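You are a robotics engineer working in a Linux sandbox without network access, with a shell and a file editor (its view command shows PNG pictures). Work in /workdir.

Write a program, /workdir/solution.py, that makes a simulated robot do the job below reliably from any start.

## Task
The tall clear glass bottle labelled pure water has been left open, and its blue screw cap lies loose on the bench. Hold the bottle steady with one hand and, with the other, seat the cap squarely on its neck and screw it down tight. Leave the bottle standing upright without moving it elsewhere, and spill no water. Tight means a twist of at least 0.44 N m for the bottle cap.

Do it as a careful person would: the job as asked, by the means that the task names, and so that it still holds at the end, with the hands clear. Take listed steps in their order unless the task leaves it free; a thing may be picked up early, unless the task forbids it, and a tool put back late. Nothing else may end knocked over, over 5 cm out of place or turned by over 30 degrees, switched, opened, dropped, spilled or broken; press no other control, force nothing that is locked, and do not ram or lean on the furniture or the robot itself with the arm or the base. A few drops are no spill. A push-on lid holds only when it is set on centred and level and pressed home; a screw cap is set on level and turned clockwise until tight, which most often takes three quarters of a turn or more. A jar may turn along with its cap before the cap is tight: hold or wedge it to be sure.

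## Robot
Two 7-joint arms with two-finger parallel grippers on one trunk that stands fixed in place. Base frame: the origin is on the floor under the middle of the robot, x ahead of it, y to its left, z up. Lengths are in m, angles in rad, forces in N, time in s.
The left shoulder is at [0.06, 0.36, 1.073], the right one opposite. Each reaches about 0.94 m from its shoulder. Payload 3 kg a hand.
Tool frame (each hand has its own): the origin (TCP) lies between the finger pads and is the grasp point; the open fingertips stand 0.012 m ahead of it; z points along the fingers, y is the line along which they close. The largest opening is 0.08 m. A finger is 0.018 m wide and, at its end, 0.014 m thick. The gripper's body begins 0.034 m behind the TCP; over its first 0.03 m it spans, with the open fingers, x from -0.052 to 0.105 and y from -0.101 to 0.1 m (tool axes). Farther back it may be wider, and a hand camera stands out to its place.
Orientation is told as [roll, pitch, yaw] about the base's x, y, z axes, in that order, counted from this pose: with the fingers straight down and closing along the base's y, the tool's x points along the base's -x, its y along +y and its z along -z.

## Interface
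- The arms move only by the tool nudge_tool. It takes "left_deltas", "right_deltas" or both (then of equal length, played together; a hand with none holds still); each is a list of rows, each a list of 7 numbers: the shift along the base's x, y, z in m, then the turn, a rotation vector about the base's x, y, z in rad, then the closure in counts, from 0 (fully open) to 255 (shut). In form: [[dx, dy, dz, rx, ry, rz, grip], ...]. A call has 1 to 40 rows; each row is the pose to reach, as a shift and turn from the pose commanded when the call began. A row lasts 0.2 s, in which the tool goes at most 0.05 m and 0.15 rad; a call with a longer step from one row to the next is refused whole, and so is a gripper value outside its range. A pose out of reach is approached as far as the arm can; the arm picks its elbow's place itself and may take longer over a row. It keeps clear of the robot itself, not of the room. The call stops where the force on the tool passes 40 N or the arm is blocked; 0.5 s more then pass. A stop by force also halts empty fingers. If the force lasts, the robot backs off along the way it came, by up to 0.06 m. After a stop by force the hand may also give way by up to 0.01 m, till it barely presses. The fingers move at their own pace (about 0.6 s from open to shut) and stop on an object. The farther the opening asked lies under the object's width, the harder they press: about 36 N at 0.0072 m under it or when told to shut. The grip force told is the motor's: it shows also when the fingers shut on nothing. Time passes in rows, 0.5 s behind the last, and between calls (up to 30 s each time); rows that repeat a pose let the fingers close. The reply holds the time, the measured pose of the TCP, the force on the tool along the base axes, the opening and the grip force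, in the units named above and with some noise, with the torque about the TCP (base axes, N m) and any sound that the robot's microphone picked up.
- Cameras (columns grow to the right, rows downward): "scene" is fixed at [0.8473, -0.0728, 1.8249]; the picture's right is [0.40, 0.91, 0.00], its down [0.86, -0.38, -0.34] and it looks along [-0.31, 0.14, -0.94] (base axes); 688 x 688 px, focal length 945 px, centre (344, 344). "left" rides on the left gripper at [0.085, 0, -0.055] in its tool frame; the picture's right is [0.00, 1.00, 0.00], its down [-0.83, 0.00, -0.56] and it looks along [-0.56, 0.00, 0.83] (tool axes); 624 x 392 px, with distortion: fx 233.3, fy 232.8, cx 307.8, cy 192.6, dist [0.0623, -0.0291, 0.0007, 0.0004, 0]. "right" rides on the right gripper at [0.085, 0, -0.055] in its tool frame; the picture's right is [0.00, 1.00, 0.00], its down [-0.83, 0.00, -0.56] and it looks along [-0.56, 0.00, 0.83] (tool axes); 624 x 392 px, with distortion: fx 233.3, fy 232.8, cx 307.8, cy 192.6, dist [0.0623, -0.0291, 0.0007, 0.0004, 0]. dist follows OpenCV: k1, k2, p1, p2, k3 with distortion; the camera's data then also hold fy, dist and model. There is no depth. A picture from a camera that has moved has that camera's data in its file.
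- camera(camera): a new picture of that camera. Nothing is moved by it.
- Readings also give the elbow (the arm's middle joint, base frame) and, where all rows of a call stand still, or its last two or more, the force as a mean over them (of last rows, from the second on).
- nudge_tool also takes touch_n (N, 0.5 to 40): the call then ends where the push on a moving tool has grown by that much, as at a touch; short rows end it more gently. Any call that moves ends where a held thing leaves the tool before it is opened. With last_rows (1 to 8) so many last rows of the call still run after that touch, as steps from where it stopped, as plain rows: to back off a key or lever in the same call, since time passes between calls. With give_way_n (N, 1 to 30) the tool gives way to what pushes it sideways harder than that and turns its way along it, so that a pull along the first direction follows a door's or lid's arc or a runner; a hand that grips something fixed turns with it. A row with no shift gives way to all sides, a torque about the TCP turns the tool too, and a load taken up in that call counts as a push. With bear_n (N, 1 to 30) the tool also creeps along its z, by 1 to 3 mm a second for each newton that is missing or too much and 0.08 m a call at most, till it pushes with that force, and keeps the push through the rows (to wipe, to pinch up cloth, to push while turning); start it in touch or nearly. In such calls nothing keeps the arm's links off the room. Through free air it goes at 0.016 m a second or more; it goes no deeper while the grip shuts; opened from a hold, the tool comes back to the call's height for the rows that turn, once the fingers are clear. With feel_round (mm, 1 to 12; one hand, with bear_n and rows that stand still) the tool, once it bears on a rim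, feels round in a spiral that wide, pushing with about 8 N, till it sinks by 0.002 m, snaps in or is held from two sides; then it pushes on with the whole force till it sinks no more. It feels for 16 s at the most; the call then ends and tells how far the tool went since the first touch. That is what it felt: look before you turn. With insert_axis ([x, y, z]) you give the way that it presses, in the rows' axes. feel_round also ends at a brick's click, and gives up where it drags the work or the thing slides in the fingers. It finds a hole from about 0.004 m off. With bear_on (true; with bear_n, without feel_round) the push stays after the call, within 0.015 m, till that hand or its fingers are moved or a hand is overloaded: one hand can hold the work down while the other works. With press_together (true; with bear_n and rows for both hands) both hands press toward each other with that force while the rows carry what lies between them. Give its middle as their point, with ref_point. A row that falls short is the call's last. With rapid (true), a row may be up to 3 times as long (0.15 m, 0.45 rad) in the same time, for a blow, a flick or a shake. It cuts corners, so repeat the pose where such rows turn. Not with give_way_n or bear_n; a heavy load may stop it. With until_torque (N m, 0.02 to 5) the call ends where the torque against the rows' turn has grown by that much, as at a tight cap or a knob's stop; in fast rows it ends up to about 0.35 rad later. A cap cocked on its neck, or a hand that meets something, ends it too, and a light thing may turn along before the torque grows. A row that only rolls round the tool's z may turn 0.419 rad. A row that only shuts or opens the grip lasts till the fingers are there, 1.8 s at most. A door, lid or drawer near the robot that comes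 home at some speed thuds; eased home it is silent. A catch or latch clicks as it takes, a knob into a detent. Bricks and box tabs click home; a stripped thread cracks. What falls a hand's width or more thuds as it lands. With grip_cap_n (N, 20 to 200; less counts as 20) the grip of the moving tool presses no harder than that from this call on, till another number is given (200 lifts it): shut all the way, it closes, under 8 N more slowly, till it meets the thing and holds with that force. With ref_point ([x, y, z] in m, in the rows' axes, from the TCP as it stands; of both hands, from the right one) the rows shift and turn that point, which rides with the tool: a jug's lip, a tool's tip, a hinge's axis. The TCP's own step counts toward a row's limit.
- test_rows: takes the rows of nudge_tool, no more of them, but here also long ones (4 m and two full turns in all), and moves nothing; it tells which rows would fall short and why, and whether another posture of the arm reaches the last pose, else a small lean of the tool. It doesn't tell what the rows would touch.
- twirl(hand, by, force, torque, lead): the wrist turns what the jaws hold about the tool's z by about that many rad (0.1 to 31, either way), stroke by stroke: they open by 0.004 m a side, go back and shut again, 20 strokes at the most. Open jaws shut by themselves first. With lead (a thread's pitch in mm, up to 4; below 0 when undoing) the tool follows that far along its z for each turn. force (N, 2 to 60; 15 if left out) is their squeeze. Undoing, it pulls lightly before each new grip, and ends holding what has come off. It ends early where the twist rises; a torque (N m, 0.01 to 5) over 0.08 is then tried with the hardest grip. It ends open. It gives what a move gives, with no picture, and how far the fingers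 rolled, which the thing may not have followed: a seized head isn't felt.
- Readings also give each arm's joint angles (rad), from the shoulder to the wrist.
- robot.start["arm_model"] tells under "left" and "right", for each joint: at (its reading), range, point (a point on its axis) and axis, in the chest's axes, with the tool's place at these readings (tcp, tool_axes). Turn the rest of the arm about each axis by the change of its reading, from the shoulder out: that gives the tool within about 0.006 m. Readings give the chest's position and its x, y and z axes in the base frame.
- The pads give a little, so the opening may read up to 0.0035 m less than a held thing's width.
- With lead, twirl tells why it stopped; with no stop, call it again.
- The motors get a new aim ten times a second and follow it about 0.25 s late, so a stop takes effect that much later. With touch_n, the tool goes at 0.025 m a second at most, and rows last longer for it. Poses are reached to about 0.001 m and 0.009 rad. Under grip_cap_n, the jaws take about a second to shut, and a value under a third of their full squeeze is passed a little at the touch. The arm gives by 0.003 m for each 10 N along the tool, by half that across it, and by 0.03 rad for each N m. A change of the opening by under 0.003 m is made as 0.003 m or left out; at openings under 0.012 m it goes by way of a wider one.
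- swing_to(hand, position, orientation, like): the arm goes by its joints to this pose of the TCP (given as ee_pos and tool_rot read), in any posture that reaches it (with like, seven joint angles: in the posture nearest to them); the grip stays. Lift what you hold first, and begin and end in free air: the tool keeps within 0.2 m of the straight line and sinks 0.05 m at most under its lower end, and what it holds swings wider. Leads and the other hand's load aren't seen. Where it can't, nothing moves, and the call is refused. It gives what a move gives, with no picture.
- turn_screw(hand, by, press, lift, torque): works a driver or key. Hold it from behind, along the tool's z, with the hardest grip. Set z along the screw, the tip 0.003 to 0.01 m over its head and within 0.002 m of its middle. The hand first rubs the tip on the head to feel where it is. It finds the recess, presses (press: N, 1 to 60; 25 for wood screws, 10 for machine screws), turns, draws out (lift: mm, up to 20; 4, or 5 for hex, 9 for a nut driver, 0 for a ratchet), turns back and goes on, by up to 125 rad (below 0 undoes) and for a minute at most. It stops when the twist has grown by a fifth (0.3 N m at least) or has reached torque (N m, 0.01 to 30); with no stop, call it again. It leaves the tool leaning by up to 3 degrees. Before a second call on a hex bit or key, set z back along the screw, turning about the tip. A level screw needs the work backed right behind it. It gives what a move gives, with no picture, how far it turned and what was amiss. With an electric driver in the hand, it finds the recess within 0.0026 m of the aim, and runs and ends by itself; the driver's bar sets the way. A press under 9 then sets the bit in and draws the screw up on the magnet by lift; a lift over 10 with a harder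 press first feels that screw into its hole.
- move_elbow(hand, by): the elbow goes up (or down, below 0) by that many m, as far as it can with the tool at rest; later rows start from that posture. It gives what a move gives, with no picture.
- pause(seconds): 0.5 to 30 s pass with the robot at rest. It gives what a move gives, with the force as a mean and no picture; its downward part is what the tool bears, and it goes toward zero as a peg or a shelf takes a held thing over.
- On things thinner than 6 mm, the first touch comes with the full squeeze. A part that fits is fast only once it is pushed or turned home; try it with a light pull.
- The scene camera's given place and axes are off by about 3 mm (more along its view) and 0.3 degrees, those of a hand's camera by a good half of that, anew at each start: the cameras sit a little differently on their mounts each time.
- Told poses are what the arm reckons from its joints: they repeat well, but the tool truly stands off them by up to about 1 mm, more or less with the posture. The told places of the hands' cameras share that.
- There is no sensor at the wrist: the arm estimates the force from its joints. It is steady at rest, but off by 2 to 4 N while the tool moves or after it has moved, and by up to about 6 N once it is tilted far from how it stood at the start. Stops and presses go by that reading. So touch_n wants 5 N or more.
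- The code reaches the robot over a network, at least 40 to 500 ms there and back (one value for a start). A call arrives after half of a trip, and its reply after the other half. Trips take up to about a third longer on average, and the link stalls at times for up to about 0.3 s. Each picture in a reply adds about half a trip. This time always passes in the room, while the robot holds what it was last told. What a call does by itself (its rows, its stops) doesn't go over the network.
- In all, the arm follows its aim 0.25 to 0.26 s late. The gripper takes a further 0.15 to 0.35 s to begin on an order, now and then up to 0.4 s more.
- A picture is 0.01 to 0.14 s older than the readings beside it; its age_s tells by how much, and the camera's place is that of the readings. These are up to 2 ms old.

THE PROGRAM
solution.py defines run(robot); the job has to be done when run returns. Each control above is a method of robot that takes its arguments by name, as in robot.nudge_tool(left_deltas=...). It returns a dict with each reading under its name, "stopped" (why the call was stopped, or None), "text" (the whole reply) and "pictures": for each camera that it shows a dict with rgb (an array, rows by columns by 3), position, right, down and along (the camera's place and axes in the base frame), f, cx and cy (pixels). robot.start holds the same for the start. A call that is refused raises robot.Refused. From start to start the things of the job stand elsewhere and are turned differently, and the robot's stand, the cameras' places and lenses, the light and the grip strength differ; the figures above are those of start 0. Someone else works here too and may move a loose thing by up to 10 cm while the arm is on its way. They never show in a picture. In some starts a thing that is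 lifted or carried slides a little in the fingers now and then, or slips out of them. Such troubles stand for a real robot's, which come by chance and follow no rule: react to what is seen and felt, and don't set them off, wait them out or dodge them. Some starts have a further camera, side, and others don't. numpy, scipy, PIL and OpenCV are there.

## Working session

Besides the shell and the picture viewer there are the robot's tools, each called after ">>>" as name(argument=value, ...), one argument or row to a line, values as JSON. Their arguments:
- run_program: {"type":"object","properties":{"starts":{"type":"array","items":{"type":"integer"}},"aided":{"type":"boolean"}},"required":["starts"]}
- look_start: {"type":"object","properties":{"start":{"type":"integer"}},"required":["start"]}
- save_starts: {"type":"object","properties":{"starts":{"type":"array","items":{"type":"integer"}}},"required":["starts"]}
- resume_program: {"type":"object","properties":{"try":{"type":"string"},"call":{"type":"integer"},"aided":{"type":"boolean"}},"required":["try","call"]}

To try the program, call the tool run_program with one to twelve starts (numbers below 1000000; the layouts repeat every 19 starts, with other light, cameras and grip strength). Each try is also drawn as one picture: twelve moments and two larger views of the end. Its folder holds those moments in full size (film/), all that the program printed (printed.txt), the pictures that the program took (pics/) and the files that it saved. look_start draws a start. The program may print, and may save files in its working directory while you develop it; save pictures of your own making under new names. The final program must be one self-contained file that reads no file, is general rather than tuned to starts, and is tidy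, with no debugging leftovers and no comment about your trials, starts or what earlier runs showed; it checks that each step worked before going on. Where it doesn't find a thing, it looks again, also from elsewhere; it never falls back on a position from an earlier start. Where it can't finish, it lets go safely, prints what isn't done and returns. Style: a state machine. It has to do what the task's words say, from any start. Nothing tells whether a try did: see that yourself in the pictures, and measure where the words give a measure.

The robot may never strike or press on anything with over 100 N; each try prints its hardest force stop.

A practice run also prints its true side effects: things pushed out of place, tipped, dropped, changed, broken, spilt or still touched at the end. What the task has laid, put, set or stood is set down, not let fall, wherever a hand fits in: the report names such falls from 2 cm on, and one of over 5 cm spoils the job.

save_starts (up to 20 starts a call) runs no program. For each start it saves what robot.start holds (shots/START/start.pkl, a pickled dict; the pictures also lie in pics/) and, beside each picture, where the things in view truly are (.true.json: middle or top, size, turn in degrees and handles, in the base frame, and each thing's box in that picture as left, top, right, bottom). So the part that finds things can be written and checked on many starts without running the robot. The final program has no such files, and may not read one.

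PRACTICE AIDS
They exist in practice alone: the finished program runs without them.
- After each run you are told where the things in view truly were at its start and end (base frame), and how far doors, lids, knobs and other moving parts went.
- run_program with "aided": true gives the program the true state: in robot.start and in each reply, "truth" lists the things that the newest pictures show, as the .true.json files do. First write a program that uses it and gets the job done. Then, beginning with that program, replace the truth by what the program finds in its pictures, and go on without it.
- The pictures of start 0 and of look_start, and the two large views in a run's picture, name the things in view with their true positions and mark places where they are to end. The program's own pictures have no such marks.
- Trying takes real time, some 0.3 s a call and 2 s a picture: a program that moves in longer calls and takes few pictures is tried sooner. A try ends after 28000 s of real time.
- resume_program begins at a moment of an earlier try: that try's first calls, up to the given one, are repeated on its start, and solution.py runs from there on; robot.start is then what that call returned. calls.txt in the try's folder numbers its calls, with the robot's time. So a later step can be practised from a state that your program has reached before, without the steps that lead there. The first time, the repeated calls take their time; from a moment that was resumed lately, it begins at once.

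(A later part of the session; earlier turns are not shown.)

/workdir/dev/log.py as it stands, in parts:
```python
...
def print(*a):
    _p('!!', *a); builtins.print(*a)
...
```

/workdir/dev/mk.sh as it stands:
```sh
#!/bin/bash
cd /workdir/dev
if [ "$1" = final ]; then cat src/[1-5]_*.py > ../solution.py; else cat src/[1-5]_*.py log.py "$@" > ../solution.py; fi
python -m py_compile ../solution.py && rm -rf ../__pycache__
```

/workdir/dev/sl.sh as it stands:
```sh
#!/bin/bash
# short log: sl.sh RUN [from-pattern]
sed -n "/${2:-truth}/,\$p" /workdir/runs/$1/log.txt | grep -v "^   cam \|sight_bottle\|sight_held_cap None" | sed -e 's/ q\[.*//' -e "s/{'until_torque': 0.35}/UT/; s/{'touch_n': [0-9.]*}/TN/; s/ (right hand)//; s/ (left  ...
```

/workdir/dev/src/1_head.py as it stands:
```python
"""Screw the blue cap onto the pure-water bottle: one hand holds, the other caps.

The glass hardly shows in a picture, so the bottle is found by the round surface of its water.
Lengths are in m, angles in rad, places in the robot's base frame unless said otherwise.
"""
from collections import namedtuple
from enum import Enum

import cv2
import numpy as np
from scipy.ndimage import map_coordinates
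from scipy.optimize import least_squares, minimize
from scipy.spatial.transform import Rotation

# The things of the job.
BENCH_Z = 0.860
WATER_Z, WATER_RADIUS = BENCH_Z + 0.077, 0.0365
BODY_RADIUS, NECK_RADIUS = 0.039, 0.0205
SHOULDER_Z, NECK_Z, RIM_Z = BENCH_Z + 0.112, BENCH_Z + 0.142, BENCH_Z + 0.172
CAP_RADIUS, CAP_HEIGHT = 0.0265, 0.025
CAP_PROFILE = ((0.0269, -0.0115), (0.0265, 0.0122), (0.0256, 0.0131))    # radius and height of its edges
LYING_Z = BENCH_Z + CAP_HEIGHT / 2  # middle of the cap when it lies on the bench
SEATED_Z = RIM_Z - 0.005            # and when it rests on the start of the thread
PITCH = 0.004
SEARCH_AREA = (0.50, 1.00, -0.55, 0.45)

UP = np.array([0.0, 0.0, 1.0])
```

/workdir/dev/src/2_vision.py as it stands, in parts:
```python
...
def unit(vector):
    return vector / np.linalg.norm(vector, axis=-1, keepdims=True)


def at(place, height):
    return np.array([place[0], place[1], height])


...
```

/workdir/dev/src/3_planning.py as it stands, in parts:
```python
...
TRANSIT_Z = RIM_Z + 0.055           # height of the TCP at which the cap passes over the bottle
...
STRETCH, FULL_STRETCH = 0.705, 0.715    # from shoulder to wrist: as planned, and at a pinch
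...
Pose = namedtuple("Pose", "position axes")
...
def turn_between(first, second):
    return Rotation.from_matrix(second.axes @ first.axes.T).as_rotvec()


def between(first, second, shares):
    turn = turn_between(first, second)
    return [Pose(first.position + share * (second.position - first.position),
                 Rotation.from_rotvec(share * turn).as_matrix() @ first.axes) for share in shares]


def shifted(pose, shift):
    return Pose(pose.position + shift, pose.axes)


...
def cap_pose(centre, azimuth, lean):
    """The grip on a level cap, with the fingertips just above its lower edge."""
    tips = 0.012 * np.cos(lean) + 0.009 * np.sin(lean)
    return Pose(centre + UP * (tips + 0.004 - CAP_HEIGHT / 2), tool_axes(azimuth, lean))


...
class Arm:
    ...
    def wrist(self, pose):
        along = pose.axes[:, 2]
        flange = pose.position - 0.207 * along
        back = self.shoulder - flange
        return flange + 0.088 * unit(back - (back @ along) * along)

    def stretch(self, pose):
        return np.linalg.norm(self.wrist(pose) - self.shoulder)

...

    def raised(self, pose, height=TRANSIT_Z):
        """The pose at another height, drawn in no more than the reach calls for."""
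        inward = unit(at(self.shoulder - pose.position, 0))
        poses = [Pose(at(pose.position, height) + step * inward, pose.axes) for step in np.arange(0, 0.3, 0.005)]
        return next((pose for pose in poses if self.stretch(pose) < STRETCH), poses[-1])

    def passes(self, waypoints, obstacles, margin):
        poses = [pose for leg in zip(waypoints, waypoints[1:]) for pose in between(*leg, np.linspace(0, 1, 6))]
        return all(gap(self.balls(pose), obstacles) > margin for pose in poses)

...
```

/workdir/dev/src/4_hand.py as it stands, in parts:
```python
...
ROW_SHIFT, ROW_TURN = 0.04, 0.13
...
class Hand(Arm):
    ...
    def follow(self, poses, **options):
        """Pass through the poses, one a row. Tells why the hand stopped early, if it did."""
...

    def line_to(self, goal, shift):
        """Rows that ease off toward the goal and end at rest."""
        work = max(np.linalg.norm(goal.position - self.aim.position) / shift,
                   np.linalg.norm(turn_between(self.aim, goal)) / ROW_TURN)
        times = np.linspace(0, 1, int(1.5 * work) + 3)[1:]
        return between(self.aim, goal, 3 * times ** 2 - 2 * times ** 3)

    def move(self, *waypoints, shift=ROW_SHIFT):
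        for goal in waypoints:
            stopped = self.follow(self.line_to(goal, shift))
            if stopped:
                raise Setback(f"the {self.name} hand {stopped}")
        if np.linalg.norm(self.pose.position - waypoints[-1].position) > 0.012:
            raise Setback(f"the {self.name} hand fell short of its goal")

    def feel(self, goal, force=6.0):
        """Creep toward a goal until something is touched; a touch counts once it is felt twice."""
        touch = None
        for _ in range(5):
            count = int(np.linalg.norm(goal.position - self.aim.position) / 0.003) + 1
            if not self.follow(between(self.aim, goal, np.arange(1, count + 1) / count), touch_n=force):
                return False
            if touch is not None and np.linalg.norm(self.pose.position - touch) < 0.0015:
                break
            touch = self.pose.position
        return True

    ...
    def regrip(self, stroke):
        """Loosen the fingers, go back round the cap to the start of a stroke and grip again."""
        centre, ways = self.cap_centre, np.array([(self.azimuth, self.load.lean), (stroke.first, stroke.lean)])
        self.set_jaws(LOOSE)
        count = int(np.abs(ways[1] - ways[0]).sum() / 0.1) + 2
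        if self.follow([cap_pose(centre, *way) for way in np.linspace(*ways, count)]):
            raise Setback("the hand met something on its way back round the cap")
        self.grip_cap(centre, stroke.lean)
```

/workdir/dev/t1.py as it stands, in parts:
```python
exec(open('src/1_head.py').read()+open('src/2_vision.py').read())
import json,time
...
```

```bash
cd /workdir/dev; W=330 ./sl.sh 014_start8 do_turn_over | sed 's/tle\[[^ ]* //' | head -12; grep -A9 -m1 do_turn_over ../runs/014_start8/log.txt | grep -o "\[.[a-z].*" | head -3; echo; W=200 ./sl.sh 014_start16 do_turn_over | sed 's/tle\[[^ ]* //' | head -36; echo ...;  W=200 ./sl.sh 014_start16 do_turn_over | sed 's/tle\[[^ ]* //' | tail -n +37 | grep -A20 do_turn_over
```

```text
== do_turn_over
 capfit (([ 0.7012,-0.0326, 1.0828]),([ 0.4,-0.1]),1.0)
 load [0.4 0. 4.6] 10.3 -> [ 0.6 -0. 4. ] 10.3
 29.2 r n1 p[0.4795,-0.3595,1.2429] r[0.0,0.0,0.0] F[0.0,0.6,2.1] Mz 0.0/0.02 w0.0711 cap[0.702,-0.033,1.082]y-110t1 
 30.6 l n4 p[0.7017,-0.0314,1.1622] r[0.002,-0.176,-0.635] F[-1.6,-1.2,1.3] Mz 0.19/-0.01 w0.0521 cap[0.703,-0.032,1.158]y-110t0 
 33.1 l n30 p[0.7124,-0.0251,1.1614] r[-0.244,-0.007,-0.342] F[-0.8,-2.0,1.3] Mz 0.05/0.01 w0.0521 cap[0.712,-0.027,1.157]y-93t17 ['left hand out of reach,approached as far as the arm can: row 9 (row 9: the arm is stretched; short by 0.006 m and 0.122 rad)']
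!! TURN_OVER: the left hand fell short of its goal
== do_recover
 34.0 r n1 p[0.4795,-0.3594,1.2429] r[0.0,0.0,0.0] F[1.1,0.7,1.8] Mz 0.02/0.05 w0.0711 cap[0.713,-0.027,1.157]y-93t17 
 35.8 l n6 p[0.7026,-0.032,1.1616] r[-0.007,-0.176,-0.627] F[-1.2,-0.8,0.2] Mz 0.07/0.0 w0.0521 cap[0.703,-0.033,1.157]y-110t1 
== do_survey
 search [ 0.702 -0.112] 2.55
['left hand out of reach,approached as far as the arm can: row 9 (row 9: the arm is stretched; short by 0.006 m and 0.122 rad)']

== do_turn_over
 capfit (([ 0.7936,-0.2456, 1.0807]),([0.1,0.1]),0.96)
 load [ 2.4 -0. 5.7] 23.2 -> [2.6 0. 5.6] 23.2
 33.4 l n1 p[0.4798,0.3602,1.2425] r[0.0,0.0,-0.002] F[-0.3,1.3,-1.3] Mz -0.09/0.0 w0.0711 cap[0.794,-0.245,1.081]y-102t0 
 35.0 r n4 p[0.7936,-0.246,1.1624] r[0.0,-0.406,0.259] F[1.2,-0.2,-0.1] Mz 0.05/-0.09 w0.0522 cap[0.794,-0.246,1.156]y-102t0 
 41.1 r n27 p[0.7795,-0.0059,1.1622] r[0.003,1.162,-1.569] F[2.3,0.9,-0.2] Mz 0.45/-0.06 w0.0522 cap[0.779,0.0,1.162]y180t90 
 capfit (([0.7788,0.0015,1.1629]),([ -0.2,-57.3]),1.0)
 load [2.6 0. 5.6] 23.2 -> [ 3.5 -0. 6.5] 23.2
 47.1 l n20 p[0.7792,0.1268,1.1627] r[-1.567,0.0,0.227] F[0.6,2.9,1.4] Mz 0.2/0.3 w0.0711 cap[0.78,0.0,1.161]y180t90 
 48.9 l n5 p[0.7794,0.047,1.1628] r[-1.567,0.0,0.227] F[0.5,3.9,-1.4] Mz 0.14/0.35 w0.0711 cap[0.78,0.0,1.161]y180t90 
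 52.5 l n14 TN p[0.7789,0.0071,1.1628] r[-1.567,0.0,0.227] F[0.3,3.3,1.7] Mz 0.14/0.33 w0.0711 cap[0.78,0.0,1.161]y180t90 
 54.6 l n1 p[0.7789,0.0071,1.1624] r[-1.567,0.002,0.227] F[0.5,3.3,1.4] Mz 0.03/0.35 w0.0524 cap[0.78,0.0,1.162]y180t90 
 55.9 r n1 p[0.7799,-0.0061,1.1617] r[0.003,1.162,-1.569] F[2.4,2.7,1.5] Mz 0.44/0.08 w0.0703 cap[0.78,0.0,1.163]y180t90 
 57.9 r n6 p[0.7798,-0.0431,1.1775] r[0.003,1.162,-1.569] F[0.5,2.5,0.6] Mz 0.13/-0.09 w0.0703 cap[0.78,0.0,1.163]y180t90 
 59.6 r n5 p[0.7799,-0.0983,1.2506] r[0.003,1.161,-1.569] F[0.9,3.9,0.6] Mz 0.28/-0.03 w0.0703 cap[0.779,0.0,1.163]y180t90 
 61.2 r n4 p[0.7799,-0.0981,1.192] r[0.005,1.164,-1.569] F[1.4,2.3,2.4] Mz 0.4/-0.03 w0.0703 cap[0.779,0.0,1.163]y180t90 
 64.2 r swing0 p[0.4799,-0.36,1.2431] r[0.002,-0.005,0.002] F[0.0,-0.1,0.3] Mz -0.11/0.14 w0.0703 cap[0.78,0.0,1.163]y180t90 
 69.2 l n21 p[0.7251,-0.0444,1.1632] r[0.004,-0.225,-0.621] F[0.1,1.4,-1.2] Mz -0.09/0.01 w0.0524 cap[0.725,-0.044,1.156]y171t180 
== do_plan
== do_relay
 73.5 l n8 p[0.7893,0.1002,1.0872] r[0.0,-0.223,-0.342] F[0.9,-0.2,-1.3] Mz 0.01/-0.08 w0.0524 cap[0.789,0.1,1.08]y-174t179 
 75.8 l n8 p[0.7891,0.1003,0.923] r[0.0,-0.223,-0.342] F[2.3,-0.1,1.0] Mz 0.14/0.02 w0.0524 cap[0.789,0.1,0.916]y-174t179 
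 capfit (([0.7884,0.1002,0.917 ]),([ 2.1,-0.3]),0.88)
 load [ 0.7 -0. 5.6] 12.9 -> [ 1.9 -0. 5.7] 12.9
 81.2 l n19 TN p[0.7897,0.0997,0.8801] r[0.0,-0.223,-0.342] F[0.0,1.2,1.6] Mz 0.05/0.04 w0.0524 cap[0.79,0.1,0.873]y-174t179 ['st 17: touch']
 82.5 l n5 TN p[0.7899,0.0997,0.88] r[0.004,-0.227,-0.342] F[0.0,0.8,0.8] Mz 0.15/0.03 w0.0524 cap[0.79,0.1,0.873]y-174t180 ['st 3: touch']
 83.8 l n1 p[0.7899,0.0997,0.88] r[0.004,-0.225,-0.342] F[0.1,0.8,0.4] Mz 0.15/0.04 w0.0705 cap[0.79,0.1,0.872]y-174t180 
 85.2 l n3 p[0.7897,0.0998,0.9146] r[0.004,-0.225,-0.342] F[1.1,0.8,-2.6] Mz -0.01/0.03 w0.0705 cap[0.79,0.1,0.872]y-174t180 
 87.6 l n8 p[0.79,0.0996,1.0862] r[0.004,-0.226,-0.34] F[-0.2,1.4,-2.1] Mz -0.02/0.04 w0.0705 cap[0.79,0.1,0.872]y-174t180 
 92.0 l n18 p[0.4803,0.3602,1.2425] r[-0.002,0.002,-0.002] F[0.9,0.4,-1.4] Mz -0.08/0.14 w0.0705 
== do_survey
 search [ 0.794 -0.166] 2.35
 find_bottle [ 0.794 -0.166 0.937]
 find_cap [0.7892 0.0987 0.8725]
== do_plan
 plan [ 0.794 -0.166 0.937] [0.7892 0.0987 0.8725] capper right hold az -53 False pick 26 lean 23
...
== do_turn_over
 capfit (([ 0.7924,-0.247 , 1.0873]),([0.4,0.1]),0.93)
 load [ 3. -0. 4.7] 23.2 -> [3.2 0. 4.8] 23.2
 206.3 l n1 p[0.48,0.3598,1.2426] r[0.002,0.003,-0.003] F[1.3,0.6,0.8] Mz -0.04/0.04 w0.0711 cap[0.793,-0.248,1.087]y175t180 
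 207.8 r n4 p[0.7932,-0.2479,1.1624] r[0.003,-0.407,0.264] F[0.8,-1.1,-0.5] Mz -0.01/0.02 w0.0521 cap[0.792,-0.248,1.157]y175t180 
 214.0 r n27 p[0.78,-0.0057,1.1608] r[0.005,1.169,-1.571] F[1.0,0.7,0.6] Mz 0.26/0.06 w0.0521 cap[0.78,0.0,1.162]y-1t90 
 capfit (([0.7797,0.0008,1.1635]),([ -0.1,-57.3]),0.89)
 load [3.2 0. 4.8] 23.2 -> [ 5. -0. 5.] 23.2
 220.0 l n20 p[0.7806,0.1256,1.1638] r[-1.573,0.004,0.232] F[-0.7,3.7,0.3] Mz 0.09/0.22 w0.0711 cap[0.78,0.0,1.162]y0t90 
 221.5 l n4 p[0.7801,0.0458,1.1631] r[-1.572,0.003,0.229] F[-0.2,4.1,1.8] Mz 0.08/0.23 w0.0711 cap[0.78,0.0,1.161]y0t90 
 225.1 l n14 TN p[0.7807,0.0055,1.1638] r[-1.572,0.003,0.229] F[-0.5,1.9,0.3] Mz 0.16/0.22 w0.0711 cap[0.78,0.0,1.162]y0t90 
 227.2 l n1 p[0.7805,0.0058,1.1632] r[-1.572,0.005,0.23] F[0.3,1.2,0.3] Mz 0.09/0.25 w0.0522 cap[0.78,0.0,1.163]y-1t90 
 228.6 r n1 p[0.78,-0.0058,1.1611] r[0.008,1.162,-1.567] F[1.1,0.9,1.1] Mz 0.25/0.03 w0.0701 cap[0.78,0.0,1.164]y-1t90 
 230.6 r n6 p[0.7797,-0.0426,1.1765] r[0.008,1.162,-1.567] F[0.2,3.5,1.2] Mz 0.17/-0.08 w0.0701 cap[0.78,0.0,1.164]y-1t90 
 232.3 r n5 p[0.7797,-0.0977,1.2505] r[0.007,1.161,-1.569] F[1.0,2.7,-0.5] Mz 0.16/0.03 w0.0701 cap[0.78,0.0,1.164]y-1t90 
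 233.9 r n4 p[0.7799,-0.0975,1.1919] r[0.011,1.162,-1.567] F[1.3,2.2,2.0] Mz 0.24/0.03 w0.0701 cap[0.78,0.0,1.164]y-1t90 
 236.8 r swing0 p[0.4799,-0.3601,1.2433] r[0.003,-0.004,0.002] F[1.6,-0.9,-0.9] Mz 0.06/0.18 w0.0701 cap[0.78,0.0,1.164]y-1t90 
 241.8 l n21 p[0.7241,-0.0448,1.1639] r[-0.002,-0.227,-0.619] F[0.0,1.7,0.0] Mz -0.06/0.04 w0.0522 cap[0.723,-0.044,1.157]y-106t0 
== do_plan
 plan [ 0.792 -0.166 0.937] [0.7909 0.1001 0.8725] capper right hold az -53 False pick 26 lean 23
== do_relay
```

View /workdir/runs/014_start16/film.png

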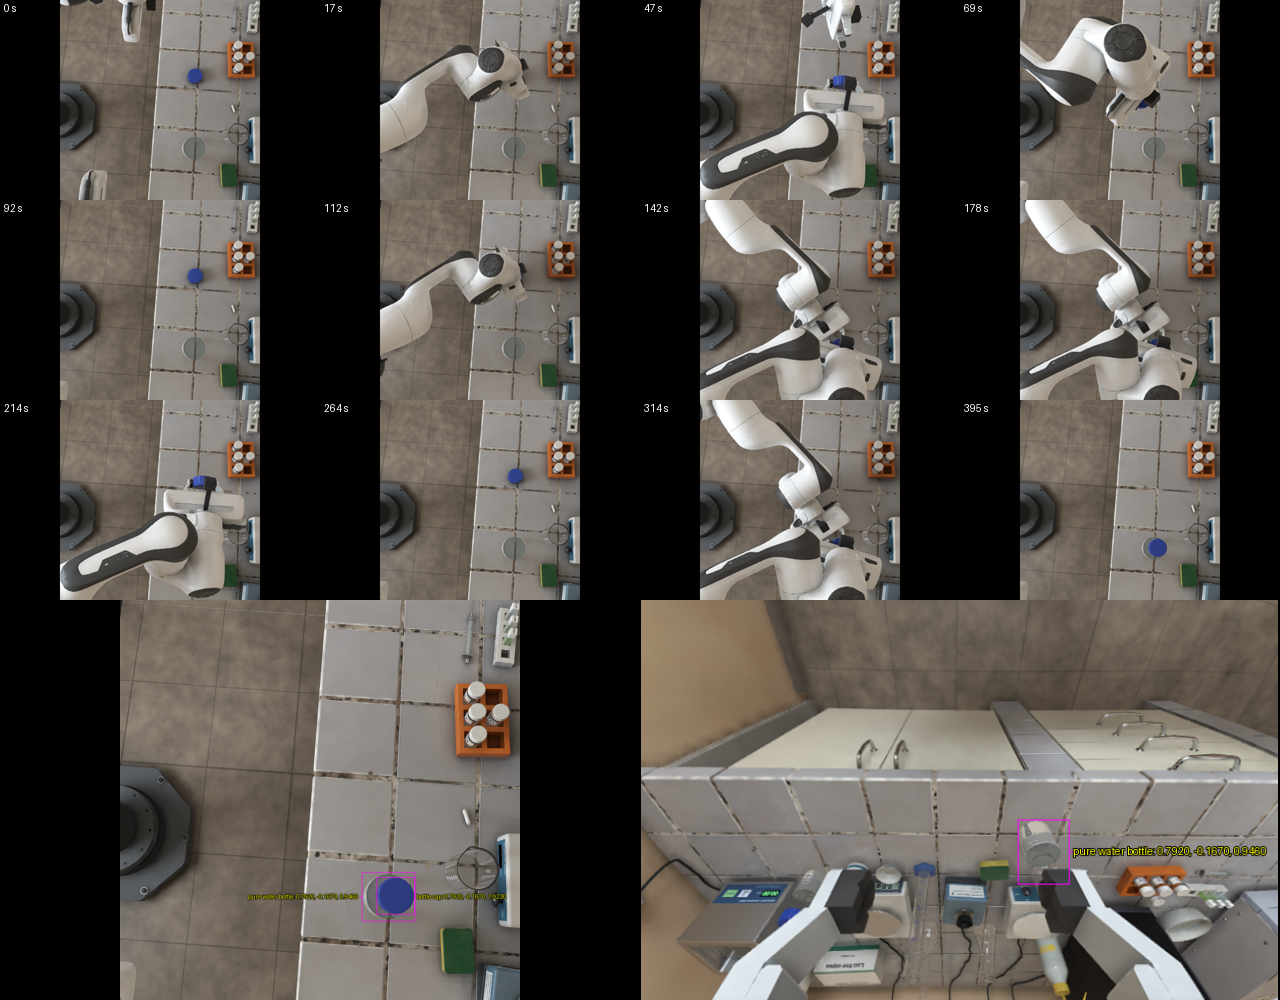

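```bash
cd /workdir/dev; python - <<'EOF'
p='src/3_planning.py'; s=open(p).read()
a=s.index('    def raised(self'); b=s.index('    def passes(')
s=s[:a]+'''    def drawn_in(self, pose, reach=STRETCH):
        """The pose, moved level toward the shoulder as far as the reach calls for."""
        for _ in range(3):
            excess = self.stretch(pose) - reach
            if excess > 0:
                pose = shifted(pose, excess * unit(at(self.shoulder - self.wrist(pose), 0)))
        return pose

    def raised(self, pose, height=TRANSIT_Z):
        return self.drawn_in(Pose(at(pose.position, height), pose.axes))

'''+s[b:]
open(p,'w').write(s)
p='src/4_hand.py'; s=open(p).read()
a=s.index('    def line_to(self'); b=s.index('    def move(self')
s=s[:a]+'''    def line_to(self, goal, shift):
        """Rows that stay in reach, ease off toward the goal and end at rest."""
        reach = max(STRETCH, self.stretch(self.aim), self.stretch(goal))
        for rows in count(3, 2):
            times = np.linspace(0, 1, rows + 1)
            poses = [self.drawn_in(pose, reach) for pose in between(self.aim, goal, 3 * times ** 2 - 2 * times ** 3)]
            if all(np.linalg.norm(second.position - first.position) < shift
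                   and np.linalg.norm(turn_between(first, second)) < ROW_TURN for first, second in zip(poses, poses[1:])):
                return poses[1:]

'''+s[b:]
s=s.replace('''            count = int(np.linalg.norm(goal.position - self.aim.position) / 0.003) + 1
            if not self.follow(between(self.aim, goal, np.arange(1, count + 1) / count), touch_n=force):''','''            rows = int(np.linalg.norm(goal.position - self.aim.position) / 0.003) + 1
            if not self.follow(between(self.aim, goal, np.arange(1, rows + 1) / rows), touch_n=force):''')
s=s.replace('''        count = int(np.abs(ways[1] - ways[0]).sum() / 0.1) + 2
        if self.follow([cap_pose(centre, *way) for way in np.linspace(*ways, count)]):''','''        rows = int(np.abs(ways[1] - ways[0]).sum() / 0.1) + 2
        if self.follow([cap_pose(centre, *way) for way in np.linspace(*ways, rows)]):''')
open(p,'w').write(s)
p='src/1_head.py'; s=open(p).read()
s=s.replace("from enum import Enum\n","from enum import Enum\nfrom itertools import count\n")
open(p,'w').write(s)
EOF
grep -n "count" src/*.py; ./mk.sh
```

```text
src/1_head.py:8:from itertools import count
src/2_vision.py:5:# points in tool axes, with y counted from the pad's face.
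src/2_vision.py:21:def circle(count):
src/2_vision.py:22:    angles = np.linspace(0, 2 * np.pi, count, endpoint=False)
src/2_vision.py:23:    return np.stack([np.cos(angles), np.sin(angles), np.zeros(count)], -1)
src/4_hand.py:80:        for rows in count(3, 2):
src/4_hand.py:96:        """Creep toward a goal until something is touched; a touch counts once it is felt twice."""
```

>>> run_program(
  starts=[8,9,10,11,12,14,17,18,19,20,21,22],
  aided=true,
)

```text
start 8: the program ran to its end; ended at 120 s after 65 calls; force stops 0; side effects: none; picture: runs/015_start8/film.png
truly, at the start (base frame, m): pure water bottle middle [0.7, -0.114, 0.946], turned -1.0 degrees; measuring cylinder middle [0.94, -0.39, 0.985], turned -90.0 degrees; sponge middle [0.925, -0.2, 0.873]; bottle cap middle [0.79, 0.15, 0.872], turned -90.0 degrees
truly, at the end (base frame, m): pure water bottle middle [0.7, -0.115, 0.946], turned -2.0 degrees; bottle cap middle [0.7, -0.115, 1.023], turned -62.0 degrees
truly, parts that move: stirrer dial turns from 0 (shut) to 180 (open) degrees: 0 at the start, 0 to 0 on the way, 0 at the end; mixer cup slides from 0 (shut) to 4 (open) mm: -0 at the start, -0 to -0 on the way, -0 at the end; spare computer power button slides from 0 (shut) to 2 (open) mm: -0 at the start, -0 to -0 on the way, -0 at the end; syringe plunger slides from 0 (shut) to 60 (open) mm: -0 at the start, -0 to -0 on the way, -0 at the end
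The cap is screwed down tight.

start 9: the program ran to its end; ended at 133 s after 71 calls; force stops 0; side effects: none; picture: runs/015_start9/film.png
truly, at the start (base frame, m): pure water bottle middle [0.723, -0.128, 0.946], turned 159.0 degrees
truly, at the end (base frame, m): pure water bottle middle [0.725, -0.127, 0.946], turned 155.0 degrees; bottle cap middle [0.725, -0.127, 1.023], turned -83.0 degrees
truly, parts that move: mixer cup slides from 0 (shut) to 4 (open) mm: -0 at the start, -0 to -0 on the way, -0 at the end; stirrer dial turns from 0 (shut) to 180 (open) degrees: 0 at the start, 0 to 0 on the way, 0 at the end; spare computer power button slides from 0 (shut) to 2 (open) mm: -0 at the start, -0 to -0 on the way, -0 at the end; syringe plunger slides from 0 (shut) to 60 (open) mm: -0 at the start, -0 to -0 on the way, -0 at the end
The cap is screwed down tight.

start 10: the program ran to its end; ended at 132 s after 73 calls; force stops 0; side effects: none; picture: runs/015_start10/film.png
truly, at the start (base frame, m): pure water bottle middle [0.708, -0.077, 0.946], turned 135.0 degrees; bottle cap middle [0.74, 0.15, 0.872], turned -90.0 degrees; vial cap middle [0.887, 0.266, 0.918], turned -100.0 degrees; vial cap middle [0.889, 0.224, 0.918], turned -92.0 degrees; vial cap middle [0.891, 0.182, 0.918], turned -84.0 degrees; measuring cylinder middle [0.89, -0.39, 0.985], turned -90.0 degrees; sample vial middle [0.887, 0.266, 0.892], turned -100.0 degrees; sample vial middle [0.889, 0.224, 0.892], turned -92.0 degrees; sample vial middle [0.891, 0.182, 0.892], turned -84.0 degrees
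truly, at the end (base frame, m): pure water bottle middle [0.709, -0.075, 0.946], turned 130.0 degrees; bottle cap middle [0.709, -0.075, 1.023], turned -65.0 degrees
truly, parts that move: stirrer dial turns from 0 (shut) to 180 (open) degrees: 0 at the start, 0 to 0 on the way, 0 at the end; mixer cup slides from 0 (shut) to 4 (open) mm: -0 at the start, -0 to -0 on the way, -0 at the end; spare computer power button slides from 0 (shut) to 2 (open) mm: -0 at the start, -0 to -0 on the way, -0 at the end; syringe plunger slides from 0 (shut) to 60 (open) mm: -0 at the start, -0 to -0 on the way, -0 at the end
The cap is screwed down tight.

start 11: the program ran to its end; ended at 124 s after 70 calls; force stops 0; side effects: none; picture: runs/015_start11/film.png
truly, at the start (base frame, m): pure water bottle middle [0.667, -0.178, 0.946], turned 177.0 degrees; measuring cylinder middle [0.89, -0.44, 0.985], turned -90.0 degrees; bottle cap middle [0.74, 0.1, 0.872], turned -90.0 degrees
truly, at the end (base frame, m): pure water bottle middle [0.667, -0.177, 0.946], turned 176.0 degrees; bottle cap middle [0.667, -0.177, 1.023], turned -82.0 degrees
truly, parts that move: stirrer dial turns from 0 (shut) to 180 (open) degrees: 0 at the start, 0 to 0 on the way, 0 at the end; mixer cup slides from 0 (shut) to 4 (open) mm: -0 at the start, -0 to -0 on the way, -0 at the end; syringe plunger slides from 0 (shut) to 60 (open) mm: -0 at the start, -0 to -0 on the way, -0 at the end; spare computer power button slides from 0 (shut) to 2 (open) mm: -0 at the start, -0 to -0 on the way, -0 at the end
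The cap is screwed down tight.

start 12: the program ran to its end; ended at 133 s after 68 calls; force stops 0; side effects: none; picture: runs/015_start12/film.png
truly, at the start (base frame, m): pure water bottle middle [0.774, -0.151, 0.946], turned 85.0 degrees
truly, at the end (base frame, m): pure water bottle middle [0.772, -0.151, 0.946], turned 82.0 degrees; bottle cap middle [0.772, -0.151, 1.023], turned -31.0 degrees
truly, parts that move: spare computer power button slides from 0 (shut) to 2 (open) mm: -0 at the start, -0 to -0 on the way, -0 at the end; stirrer dial turns from 0 (shut) to 180 (open) degrees: 0 at the start, 0 to 0 on the way, 0 at the end; syringe plunger slides from 0 (shut) to 60 (open) mm: -0 at the start, -0 to -0 on the way, -0 at the end; top lab drawer unit drawer slides from 0 (shut) to 455 (open) mm: 0 at the start, 0 to 0 on the way, 0 at the end; mixer cup slides from 0 (shut) to 4 (open) mm: -0 at the start, -0 to -0 on the way, -0 at the end
The cap is screwed down tight.

start 14: the program ran to its end; ended at 124 s after 65 calls; force stops 0; side effects: none; picture: runs/015_start14/film.png
truly, at the start (base frame, m): pure water bottle middle [0.699, -0.173, 0.946], turned 102.0 degrees; bottle cap middle [0.79, 0.1, 0.872], turned -90.0 degrees
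truly, at the end (base frame, m): pure water bottle middle [0.698, -0.173, 0.946], turned 102.0 degrees; bottle cap middle [0.698, -0.173, 1.023], turned -76.0 degrees
truly, parts that move: stirrer dial turns from 0 (shut) to 180 (open) degrees: 0 at the start, 0 to 0 on the way, 0 at the end; mixer cup slides from 0 (shut) to 4 (open) mm: -0 at the start, -0 to -0 on the way, -0 at the end; syringe plunger slides from 0 (shut) to 60 (open) mm: -0 at the start, -0 to -0 on the way, -0 at the end; top lab drawer unit drawer slides from 0 (shut) to 455 (open) mm: 0 at the start, 0 to 0 on the way, 0 at the end; spare computer power button slides from 0 (shut) to 2 (open) mm: -0 at the start, -0 to -0 on the way, -0 at the end
The cap is screwed down tight.

start 17: the program ran to its end; ended at 140 s after 66 calls; force stops 0; side effects: none; picture: runs/015_start17/film.png
truly, at the start (base frame, m): pure water bottle middle [0.749, -0.123, 0.946], turned 31.0 degrees; measuring cylinder middle [0.99, -0.44, 0.985], turned -90.0 degrees; sponge middle [0.975, -0.25, 0.873]
truly, at the end (base frame, m): pure water bottle middle [0.749, -0.123, 0.946], turned 30.0 degrees; bottle cap middle [0.749, -0.123, 1.023], turned -87.0 degrees
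truly, parts that move: stirrer dial turns from 0 (shut) to 180 (open) degrees: 0 at the start, 0 to 0 on the way, 0 at the end; mixer cup slides from 0 (shut) to 4 (open) mm: -0 at the start, -0 to -0 on the way, -0 at the end; syringe plunger slides from 0 (shut) to 60 (open) mm: -0 at the start, -0 to -0 on the way, -0 at the end; top lab drawer unit drawer slides from 0 (shut) to 455 (open) mm: 0 at the start, 0 to 0 on the way, 0 at the end; spare computer power button slides from 0 (shut) to 2 (open) mm: -0 at the start, -0 to -0 on the way, -0 at the end
The cap is screwed down tight.

start 18: the program ran to its end; ended at 123 s after 64 calls; force stops 0; side effects: none; picture: runs/015_start18/film.png
truly, at the start (base frame, m): pure water bottle middle [0.691, -0.206, 0.946], turned -112.0 degrees; bottle cap middle [0.79, 0.05, 0.872], turned -90.0 degrees; vial cap middle [0.937, 0.166, 0.918], turned -100.0 degrees; vial cap middle [0.939, 0.124, 0.918], turned -92.0 degrees
truly, at the end (base frame, m): pure water bottle middle [0.691, -0.206, 0.946], turned -112.0 degrees; bottle cap middle [0.691, -0.206, 1.023], turned -33.0 degrees
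truly, parts that move: syringe plunger slides from 0 (shut) to 60 (open) mm: -0 at the start, -0 to -0 on the way, -0 at the end; spare computer power button slides from 0 (shut) to 2 (open) mm: -0 at the start, -0 to -0 on the way, -0 at the end; stirrer dial turns from 0 (shut) to 180 (open) degrees: 0 at the start, 0 to 0 on the way, 0 at the end; top lab drawer unit drawer slides from 0 (shut) to 455 (open) mm: 0 at the start, 0 to 0 on the way, 0 at the end; mixer cup slides from 0 (shut) to 4 (open) mm: -0 at the start, -0 to -0 on the way, -0 at the end
The cap is screwed down tight.

start 19: the program ran to its end; ended at 129 s after 61 calls; force stops 0; side effects: none; picture: runs/015_start19/film.png
truly, at the start (base frame, m): pure water bottle middle [0.69, -0.054, 0.946], turned 168.0 degrees; bottle cap middle [0.79, 0.1, 0.872], turned -90.0 degrees; vial cap middle [0.937, 0.216, 0.918], turned -100.0 degrees; vial cap middle [0.939, 0.174, 0.918], turned -92.0 degrees; vial cap middle [0.941, 0.132, 0.918], turned -84.0 degrees
truly, at the end (base frame, m): pure water bottle middle [0.693, -0.053, 0.946], turned 162.0 degrees; bottle cap middle [0.693, -0.053, 1.023], turned -41.0 degrees
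truly, parts that move: stirrer dial turns from 0 (shut) to 180 (open) degrees: 0 at the start, 0 to 0 on the way, 0 at the end; mixer cup slides from 0 (shut) to 4 (open) mm: -0 at the start, -0 to -0 on the way, -0 at the end; spare computer power button slides from 0 (shut) to 2 (open) mm: -0 at the start, -0 to -0 on the way, -0 at the end; syringe plunger slides from 0 (shut) to 60 (open) mm: -0 at the start, -0 to -0 on the way, -0 at the end; top lab drawer unit drawer slides from 0 (shut) to 455 (open) mm: 0 at the start, 0 to 0 on the way, 0 at the end
The cap is screwed down tight.

start 20: the program ran to its end; ended at 122 s after 63 calls; force stops 0; side effects: none; picture: runs/015_start20/film.png
truly, at the start (base frame, m): pure water bottle middle [0.738, -0.126, 0.946], turned -143.0 degrees; measuring cylinder middle [0.89, -0.49, 0.985], turned -90.0 degrees; sponge middle [0.875, -0.3, 0.873]; bottle cap middle [0.74, 0.05, 0.872], turned -90.0 degrees
truly, at the end (base frame, m): pure water bottle middle [0.738, -0.127, 0.946], turned -144.0 degrees; bottle cap middle [0.738, -0.127, 1.023], turned -26.0 degrees
truly, parts that move: spare computer power button slides from 0 (shut) to 2 (open) mm: -0 at the start, -0 to -0 on the way, -0 at the end; syringe plunger slides from 0 (shut) to 60 (open) mm: -0 at the start, -0 to -0 on the way, -0 at the end; top lab drawer unit drawer slides from 0 (shut) to 455 (open) mm: 0 at the start, 0 to 0 on the way, 0 at the end; stirrer dial turns from 0 (shut) to 180 (open) degrees: 0 at the start, 0 to 0 on the way, 0 at the end; mixer cup slides from 0 (shut) to 4 (open) mm: -0 at the start, -0 to -0 on the way, -0 at the end; spare eject button slides from 0 (shut) to 2 (open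) mm: -0 at the start, -0 to -0 on the way, -0 at the end
The cap is screwed down tight.

start 21: the program ran to its end; ended at 131 s after 62 calls; force stops 0; side effects: none; picture: runs/015_start21/film.png
truly, at the start (base frame, m): pure water bottle middle [0.707, -0.257, 0.946], turned 131.0 degrees
truly, at the end (base frame, m): pure water bottle middle [0.707, -0.257, 0.946], turned 130.0 degrees; bottle cap middle [0.707, -0.257, 1.023], turned -36.0 degrees
truly, parts that move: spare computer power button slides from 0 (shut) to 2 (open) mm: -0 at the start, -0 to -0 on the way, -0 at the end; syringe plunger slides from 0 (shut) to 60 (open) mm: -0 at the start, -0 to -0 on the way, -0 at the end; top lab drawer unit drawer slides from 0 (shut) to 455 (open) mm: 0 at the start, 0 to 0 on the way, 0 at the end; stirrer dial turns from 0 (shut) to 180 (open) degrees: 0 at the start, 0 to 0 on the way, 0 at the end; mixer cup slides from 0 (shut) to 4 (open) mm: -0 at the start, -0 to -0 on the way, -0 at the end
The cap is screwed down tight.

start 22: the program ran to its end; ended at 110 s after 64 calls; force stops 0; side effects: none; picture: runs/015_start22/film.png
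truly, at the start (base frame, m): pure water bottle middle [0.683, -0.195, 0.946], turned 32.0 degrees; bottle cap middle [0.74, 0.1, 0.872], turned -90.0 degrees; vial cap middle [0.887, 0.216, 0.918], turned -100.0 degrees; vial cap middle [0.889, 0.174, 0.918], turned -92.0 degrees; vial cap middle [0.891, 0.132, 0.918], turned -84.0 degrees; measuring cylinder middle [0.89, -0.44, 0.985], turned -90.0 degrees; sample vial middle [0.887, 0.216, 0.892], turned -100.0 degrees
truly, at the end (base frame, m): pure water bottle middle [0.683, -0.195, 0.946], turned 31.0 degrees; bottle cap middle [0.683, -0.195, 1.023], turned -34.0 degrees
truly, parts that move: spare computer power button slides from 0 (shut) to 2 (open) mm: -0 at the start, -0 to -0 on the way, -0 at the end; syringe plunger slides from 0 (shut) to 60 (open) mm: -0 at the start, -0 to -0 on the way, -0 at the end; stirrer dial turns from 0 (shut) to 180 (open) degrees: 0 at the start, 0 to 0 on the way, 0 at the end; top lab drawer unit drawer slides from 0 (shut) to 455 (open) mm: 0 at the start, 0 to 0 on the way, 0 at the end; mixer cup slides from 0 (shut) to 4 (open) mm: -0 at the start, -0 to -0 on the way, -0 at the end
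The cap is screwed down tight.
```

```bash
cd /workdir/dev; cat > summ.py <<'EOF'
import re,sys,glob,os,numpy as np
def f(s): return np.array([float(x) for x in re.findall(r'-?\d+\.?\d*(?:e-?\d+)?',s)])
for run in sorted(sum((glob.glob(f'/workdir/runs/{p}/log.txt') for p in sys.argv[1:]),[]),key=lambda r:f(r).tolist()):
    L=open(run).read().split('\n'); st='';rel=[];tw=[];seat=0;loads=[];ver=[];joint=[];wat=[];plan='';caps=[];bots=[];sb=[];ang=[];fit=[];turn=0
    for i,l in enumerate(L):
        if l.startswith('=='): st=l[6:]; rel=[] if st=='screw' else rel; continue
        if l.startswith('!!') and 'tight.' not in l: sb.append(l[3:60])
        if l.strip().startswith('plan'): plan+=re.sub(r'.*capper (.)\w* hold az \S+ (.)\w+ pick \S+ lean (\S+)',r'\1\2\3 ',l)
        b=re.search(r'tle(\[.*?\])y(-?\d+)',l); c=re.search(r'cap(\[.*?\])y(-?\d+)t(\d+)',l)
        if b: bots.append(f(b[1]))
        if c and f(c[1])[2]<0.875: caps.append(f(c[1]))
        if b and c and (st in('seat',) or st in('screw','release')):
            if st=='seat': first=float(c[2])-float(b[2]); off=np.linalg.norm(f(c[1])[:2]-f(b[1])[:2])
            else: rel.append(float(c[2])-float(b[2]))
        m=re.search(r'Mz (\S+)/(\S+)',l)
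        if m and st=='screw': tw.append((float(m[1])-float(m[2]))/2)
        if st=='seat' and 'touch_n' in l and 'touch_n' not in L[i-1]: seat+=1
        if l.strip().startswith('load'): v=f(l); loads.append(v[4:]-v[:4])
        if 'capfit' in l:
            if 'None' in l: fit.append(0) if st in('seat','verify','relay') else None
            else:
                v=f(l); fit.append(v[-1])
                if st=='verify': ver.append('%.1f/%.0f'%(v[2]*1e3-1000,np.hypot(*v[3:5])))
        if 'search' in l and 'find_bottle' in L[i+1]: joint.append(f(l)[-1])
        if l.strip().startswith('water'): wat.append(f(l)[-1])
    if rel: d=np.diff([first]+rel); turn=-((d+270)%360-270).sum()
    ld=np.array(loads); k=np.abs(ld[:,:3]).max(1).argmax() if loads else 0
    mv=lambda P: np.linalg.norm(np.array(P)[:,:2]-P[0][:2],axis=1).max()*1e3 if P else -1
    print(run.split('/')[3].replace('_start',':').ljust(9),plan,'seats',seat,'turn %.0f'%turn,'twist %.2f'%max(tw or [0]),'slide',ld[k,[0,2]].round(1) if loads else '',ld[:,3].sum().round() if loads else '','fit %.2f'%min(fit or [0]),'ver',*ver,'joint %.1f'%min(joint or [0]),'water',*['%.2f'%w for w in wat[-4:]],'moved b%.0f c%.0f'%(mv(bots),mv(caps)),*sb)
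EOF
python summ.py '013_start[057]' '015*'
```

```text
013:0     lT0  seats 1 turn 355 twist 0.61 slide [0.7 0.2] 0.0 fit 1.00 ver 23.2/1 22.1/1 joint 0.0 water 1.00 0.97 0.86 1.00 moved b2 c0
013:5     rF3  seats 1 turn 354 twist 0.84 slide [ 0.  -0.7] 0.0 fit 0.97 ver 22.5/1 23.0/2 joint 0.0 water 1.00 0.98 1.00 1.00 moved b1 c0
013:7     rF3  seats 1 turn 360 twist 0.81 slide [ 0.4 -0.8] 0.0 fit 0.97 ver 21.9/1 22.9/1 joint 0.0 water 0.95 1.00 0.99 1.00 moved b2 c1
015:8     lT10  seats 1 turn 351 twist 0.93 slide [ 0.6 -1. ] 0.0 fit 1.00 ver 23.8/1 22.6/1 joint 2.6 water 1.00 1.00 1.00 1.00 moved b1 c1
015:9     lT15  seats 1 turn 353 twist 0.78 slide [ 0.9 -0.8] 0.0 fit 0.99 ver 23.9/0 22.9/1 joint 2.8 water 1.00 1.00 0.93 0.99 moved b2 c0
015:10    lT5  seats 1 turn 353 twist 0.99 slide [ 0.9 -0.6] 0.0 fit 0.99 ver 23.6/1 22.8/1 joint 2.5 water 0.98 1.00 0.99 0.99 moved b2 c0
015:11    lT13  seats 1 turn 359 twist 0.98 slide [ 0.7 -1.4] 0.0 fit 1.00 ver 24.0/1 22.8/1 joint 2.7 water 0.97 1.00 1.00 1.00 moved b1 c0
015:12    rF15  seats 1 turn 354 twist 0.79 slide [ 0.1 -0.7] 0.0 fit 0.97 ver 24.0/1 22.7/2 joint 2.0 water 1.00 1.00 0.98 0.98 moved b2 c0
015:14    lT21  seats 1 turn 352 twist 0.78 slide [ 0.3 -0.4] 0.0 fit 0.90 ver 23.1/1 22.4/0 joint 2.7 water 0.99 1.00 1.00 1.00 moved b1 c0
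015:17    lT21  seats 1 turn 351 twist 0.52 slide [ 0.8 -1.5] 0.0 fit 0.96 ver 23.8/0 23.2/1 joint 2.5 water 1.00 0.98 1.00 0.98 moved b0 c0
015:18    rF15  seats 1 turn 356 twist 0.93 slide [0.4 0.5] 0.0 fit 0.93 ver 22.9/0 22.4/1 joint 1.5 water 0.89 1.00 1.00 0.99 moved b1 c0
015:19    lT0  seats 1 turn 355 twist 0.76 slide [-0.2  0.7] 0.0 fit 1.00 ver 22.2/0 22.6/0 joint 2.7 water 1.00 0.97 0.89 1.00 moved b3 c1
015:20    rF3  seats 1 turn 352 twist 0.57 slide [-0.3 -0.6] 0.0 fit 0.99 ver 21.9/1 22.9/1 joint 1.9 water 0.99 0.99 1.00 1.00 moved b1 c0
015:21    rF3  seats 1 turn 352 twist 0.89 slide [-0.2 -1. ] 0.0 fit 0.93 ver 22.5/0 23.6/0 joint 1.2 water 1.00 1.00 1.00 0.97 moved b1 c0
015:22    rF8  seats 1 turn 358 twist 0.69 slide [-1.5  0.1] 0.0 fit 1.00 ver 23.2/1 22.8/1 joint 1.6 water 0.97 1.00 0.99 1.00 moved b1 c0
```

```bash
cd /workdir/dev; cat > scr.py <<'EOF'
import re,sys,glob,numpy as np
def f(s): return np.array([float(x) for x in re.findall(r'-?\d+\.?\d*(?:e-?\d+)?',s)])
for run in sorted(sum((glob.glob(f'/workdir/runs/{p}/log.txt') for p in sys.argv[1:]),[]),key=lambda r:f(r).tolist()):
    st='';out=[];prev=None;tot=0;un=[]
    for l in open(run):
        if l.startswith('=='): st=l[6:].strip(); continue
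        b=re.search(r'tle(\[.*?\])y(-?\d+)',l); c=re.search(r'cap(\[.*?\])y(-?\d+)t(\d+)',l); m=re.search(r'Mz (\S+)/(\S+) w(\S+)',l)
        if not(b and c and m): continue
        rel=float(c[2])-float(b[2])
        if st=='seat': prev=rel; b0=float(b[2]); z=(float(m[1]),float(m[2])); continue
        if st=='screw':
            tot-=(rel-prev+270)%360-270; prev=rel
            if 'nudge1 ' in l and tot<330: un.append('%.2f/%.2f'%(float(m[1]),float(m[2])))
            if tot>=330: out.append('%s%d%s:%.0f/%.0f'%('U' if 'until' in l else '',tot-300,'b%d'%(b0-float(b[2])) if abs(b0-float(b[2]))>1 else '',100*float(m[1]),-100*float(m[2])))
        if st=='release' and len(out) and not out[-1].startswith('R'): out.append('R%.0f/%.0f'%(100*float(m[1]),-100*float(m[2])))
    print(run.split('/')[3].replace('_start',':'),'zero',z,*un,'\n    ',*out)
EOF
python scr.py '013_start[057]' '015*' 012_start6
```

```text
012:6 zero (0.07, -0.05) 0.03/-0.01 0.27/-0.15 0.03/-0.13 0.09/-0.16 
     U43:-17/-27 44:49/31 46:53/30 49:70/43 50:70/46 52:80/59 52:63/35 52:65/46 52:58/55 53:79/61 53b2:78/63 55b2:86/68 56b2:85/71 57b2:82/69 58b2:69/60 60b2:74/70 61b2:70/66 61b3:66/52 61b5:93/74 R8/15
013:0 zero (-0.23, 0.04) -0.17/0.17 -0.11/0.12 -0.15/-0.02 -0.21/-0.04 
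     U41:-54/-46 42b2:29/17 44b2:33/23 46b2:46/29 47b3:46/23 49b3:49/34 50b3:48/40 51b3:44/35 53b4:17/23 53b5:44/61 54b6:49/65 55b6:52/71 R-7/-9
013:5 zero (0.09, -0.2) 0.12/-0.28 -0.18/-0.29 0.09/-0.22 0.07/-0.22 
     U44:-26/-6 45:49/48 47:49/50 49:67/68 50:64/72 51b2:75/73 52b2:75/74 53b2:77/77 54b2:79/90 R-5/13
013:7 zero (-0.04, -0.26) 0.04/-0.21 0.01/-0.13 0.12/-0.02 -0.01/0.10 
     U44:-25/-13 45:44/48 47:50/49 49:58/51 50:61/56 52:64/59 53:68/74 54:69/68 54b2:78/69 56b2:79/72 57b2:81/69 58b2:79/69 59b2:75/66 60b2:86/76 R3/25
015:8 zero (0.15, -0.35) 0.10/-0.31 -0.02/-0.35 0.08/-0.23 0.07/-0.23 0.06/-0.23 0.01/-0.26 0.07/-0.22 0.18/-0.19 
     U45:-29/-28 45b2:70/81 46b2:76/90 47b2:73/83 48b2:73/93 49b2:70/106 50b2:65/94 51b2:77/108 R7/41
015:9 zero (0.07, -0.16) -0.20/-0.12 0.10/-0.09 -0.11/-0.08 0.05/-0.14 -0.03/-0.14 -0.10/-0.15 -0.11/-0.09 -0.04/-0.04 
     U45:-57/-10 45b2:20/56 47b2:37/57 48b3:51/57 50b3:55/56 50b2:-22/-5 50b2:-16/-10 50b2:-14/-0 50b3:22/46 51b4:52/67 52b4:54/76 53b5:52/79 54b5:70/87 R-14/3
015:10 zero (-0.01, -0.5) 0.13/-0.36 0.02/-0.36 0.02/-0.43 -0.01/-0.45 0.10/-0.54 0.11/-0.57 0.11/-0.23 0.08/-0.44 
     U42:-13/23 43b2:43/83 46b2:59/83 47b2:58/91 49b2:59/95 50b2:65/102 51b3:68/100 52b3:64/97 53b4:59/102 52b5:66/104 53b5:62/105 53b5:70/107 53b5:78/106 53b6:73/92 53b6:70/110 53b6:76/123 R4/20
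015:11 zero (0.05, -0.46) 0.04/-0.42 -0.03/-0.29 0.05/-0.35 0.21/-0.27 0.08/-0.35 0.08/-0.33 0.04/-0.31 0.13/-0.38 
     U44:-26/10 45b2:68/72 46b2:69/76 48b2:62/79 50b2:64/73 52b2:85/77 53b2:87/85 54b2:87/86 55b2:90/89 56b2:97/90 57b2:84/90 58b2:78/84 59b2:98/98 R15/15
015:12 zero (0.15, -0.1) 0.05/-0.16 -0.01/-0.04 -0.02/-0.14 -0.04/-0.13 
     U43:-38/-32 43b2:45/53 45b2:43/52 47b2:50/54 48b2:49/62 49b3:58/66 50b3:56/70 51b2:45/68 50b3:35/60 50b3:56/70 51b3:60/76 52b3:63/76 52b4:65/80 53b4:71/85 54b4:75/84 R-13/25
015:14 zero (0.01, 0.09) -0.02/-0.02 -0.02/0.01 -0.18/-0.03 -0.05/-0.14 -0.05/0.06 -0.14/0.06 -0.10/-0.01 0.01/0.02 
     U44:4/15 45b2:48/48 46b2:66/52 48b2:60/57 49b2:58/62 50b2:53/69 51b2:58/80 52b2:76/80 R-16/-4
015:17 zero (-0.07, 0.28) -0.07/0.40 -0.12/0.40 -0.06/0.34 -0.04/0.37 -0.04/0.31 -0.08/0.34 -0.10/0.40 -0.12/0.47 
     U43:-21/-43 43:-3/-34 43:6/-34 43:0/-18 45b2:37/8 46b2:45/15 48b2:41/23 49b2:55/21 51b2:70/33 R0/-38
015:18 zero (0.13, -0.13) 0.11/-0.12 0.08/-0.12 0.11/-0.12 0.11/-0.17 
     U43:-12/-18 44:56/55 46:57/55 48:59/62 49:70/73 51:55/54 53:77/76 53b2:82/74 54b2:82/69 55b2:85/80 56b2:89/96 R15/18
015:19 zero (-0.05, -0.03) -0.06/-0.06 0.01/-0.07 0.02/0.01 -0.05/0.02 
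     U43:-42/-36 44:42/40 46:49/39 47b2:58/43 49b2:58/45 49b3:45/34 50b4:46/36 51b5:38/30 52b6:64/68 53b6:65/66 54b6:69/67 54b7:78/74 R6/14
015:20 zero (-0.12, 0.25) 0.01/0.18 -0.07/0.22 -0.06/0.21 -0.12/0.30 
     U38:-24/-42 40:27/3 42:39/6 44:35/9 46:40/22 47b2:43/22 48b2:55/30 50b2:64/37 51b2:60/31 52b2:71/43 R-7/-22
015:21 zero (0.04, -0.17) 0.01/-0.18 0.13/-0.05 0.07/-0.26 0.06/-0.31 
     U42:-13/-6 43:32/70 45:51/64 46b2:52/63 48b2:56/73 49b2:65/81 50b2:82/85 51b2:81/83 52b2:83/95 R9/18
015:22 zero (0.08, 0.26) 0.08/0.27 0.16/0.08 -0.15/0.22 0.05/0.18 
     U42:-45/-75 42b2:30/-5 45b2:44/3 47b2:55/9 49b2:55/22 51b2:66/18 53b2:74/34 54b2:77/32 55b2:80/27 57b2:75/30 59b2:82/56 R-10/-13
```

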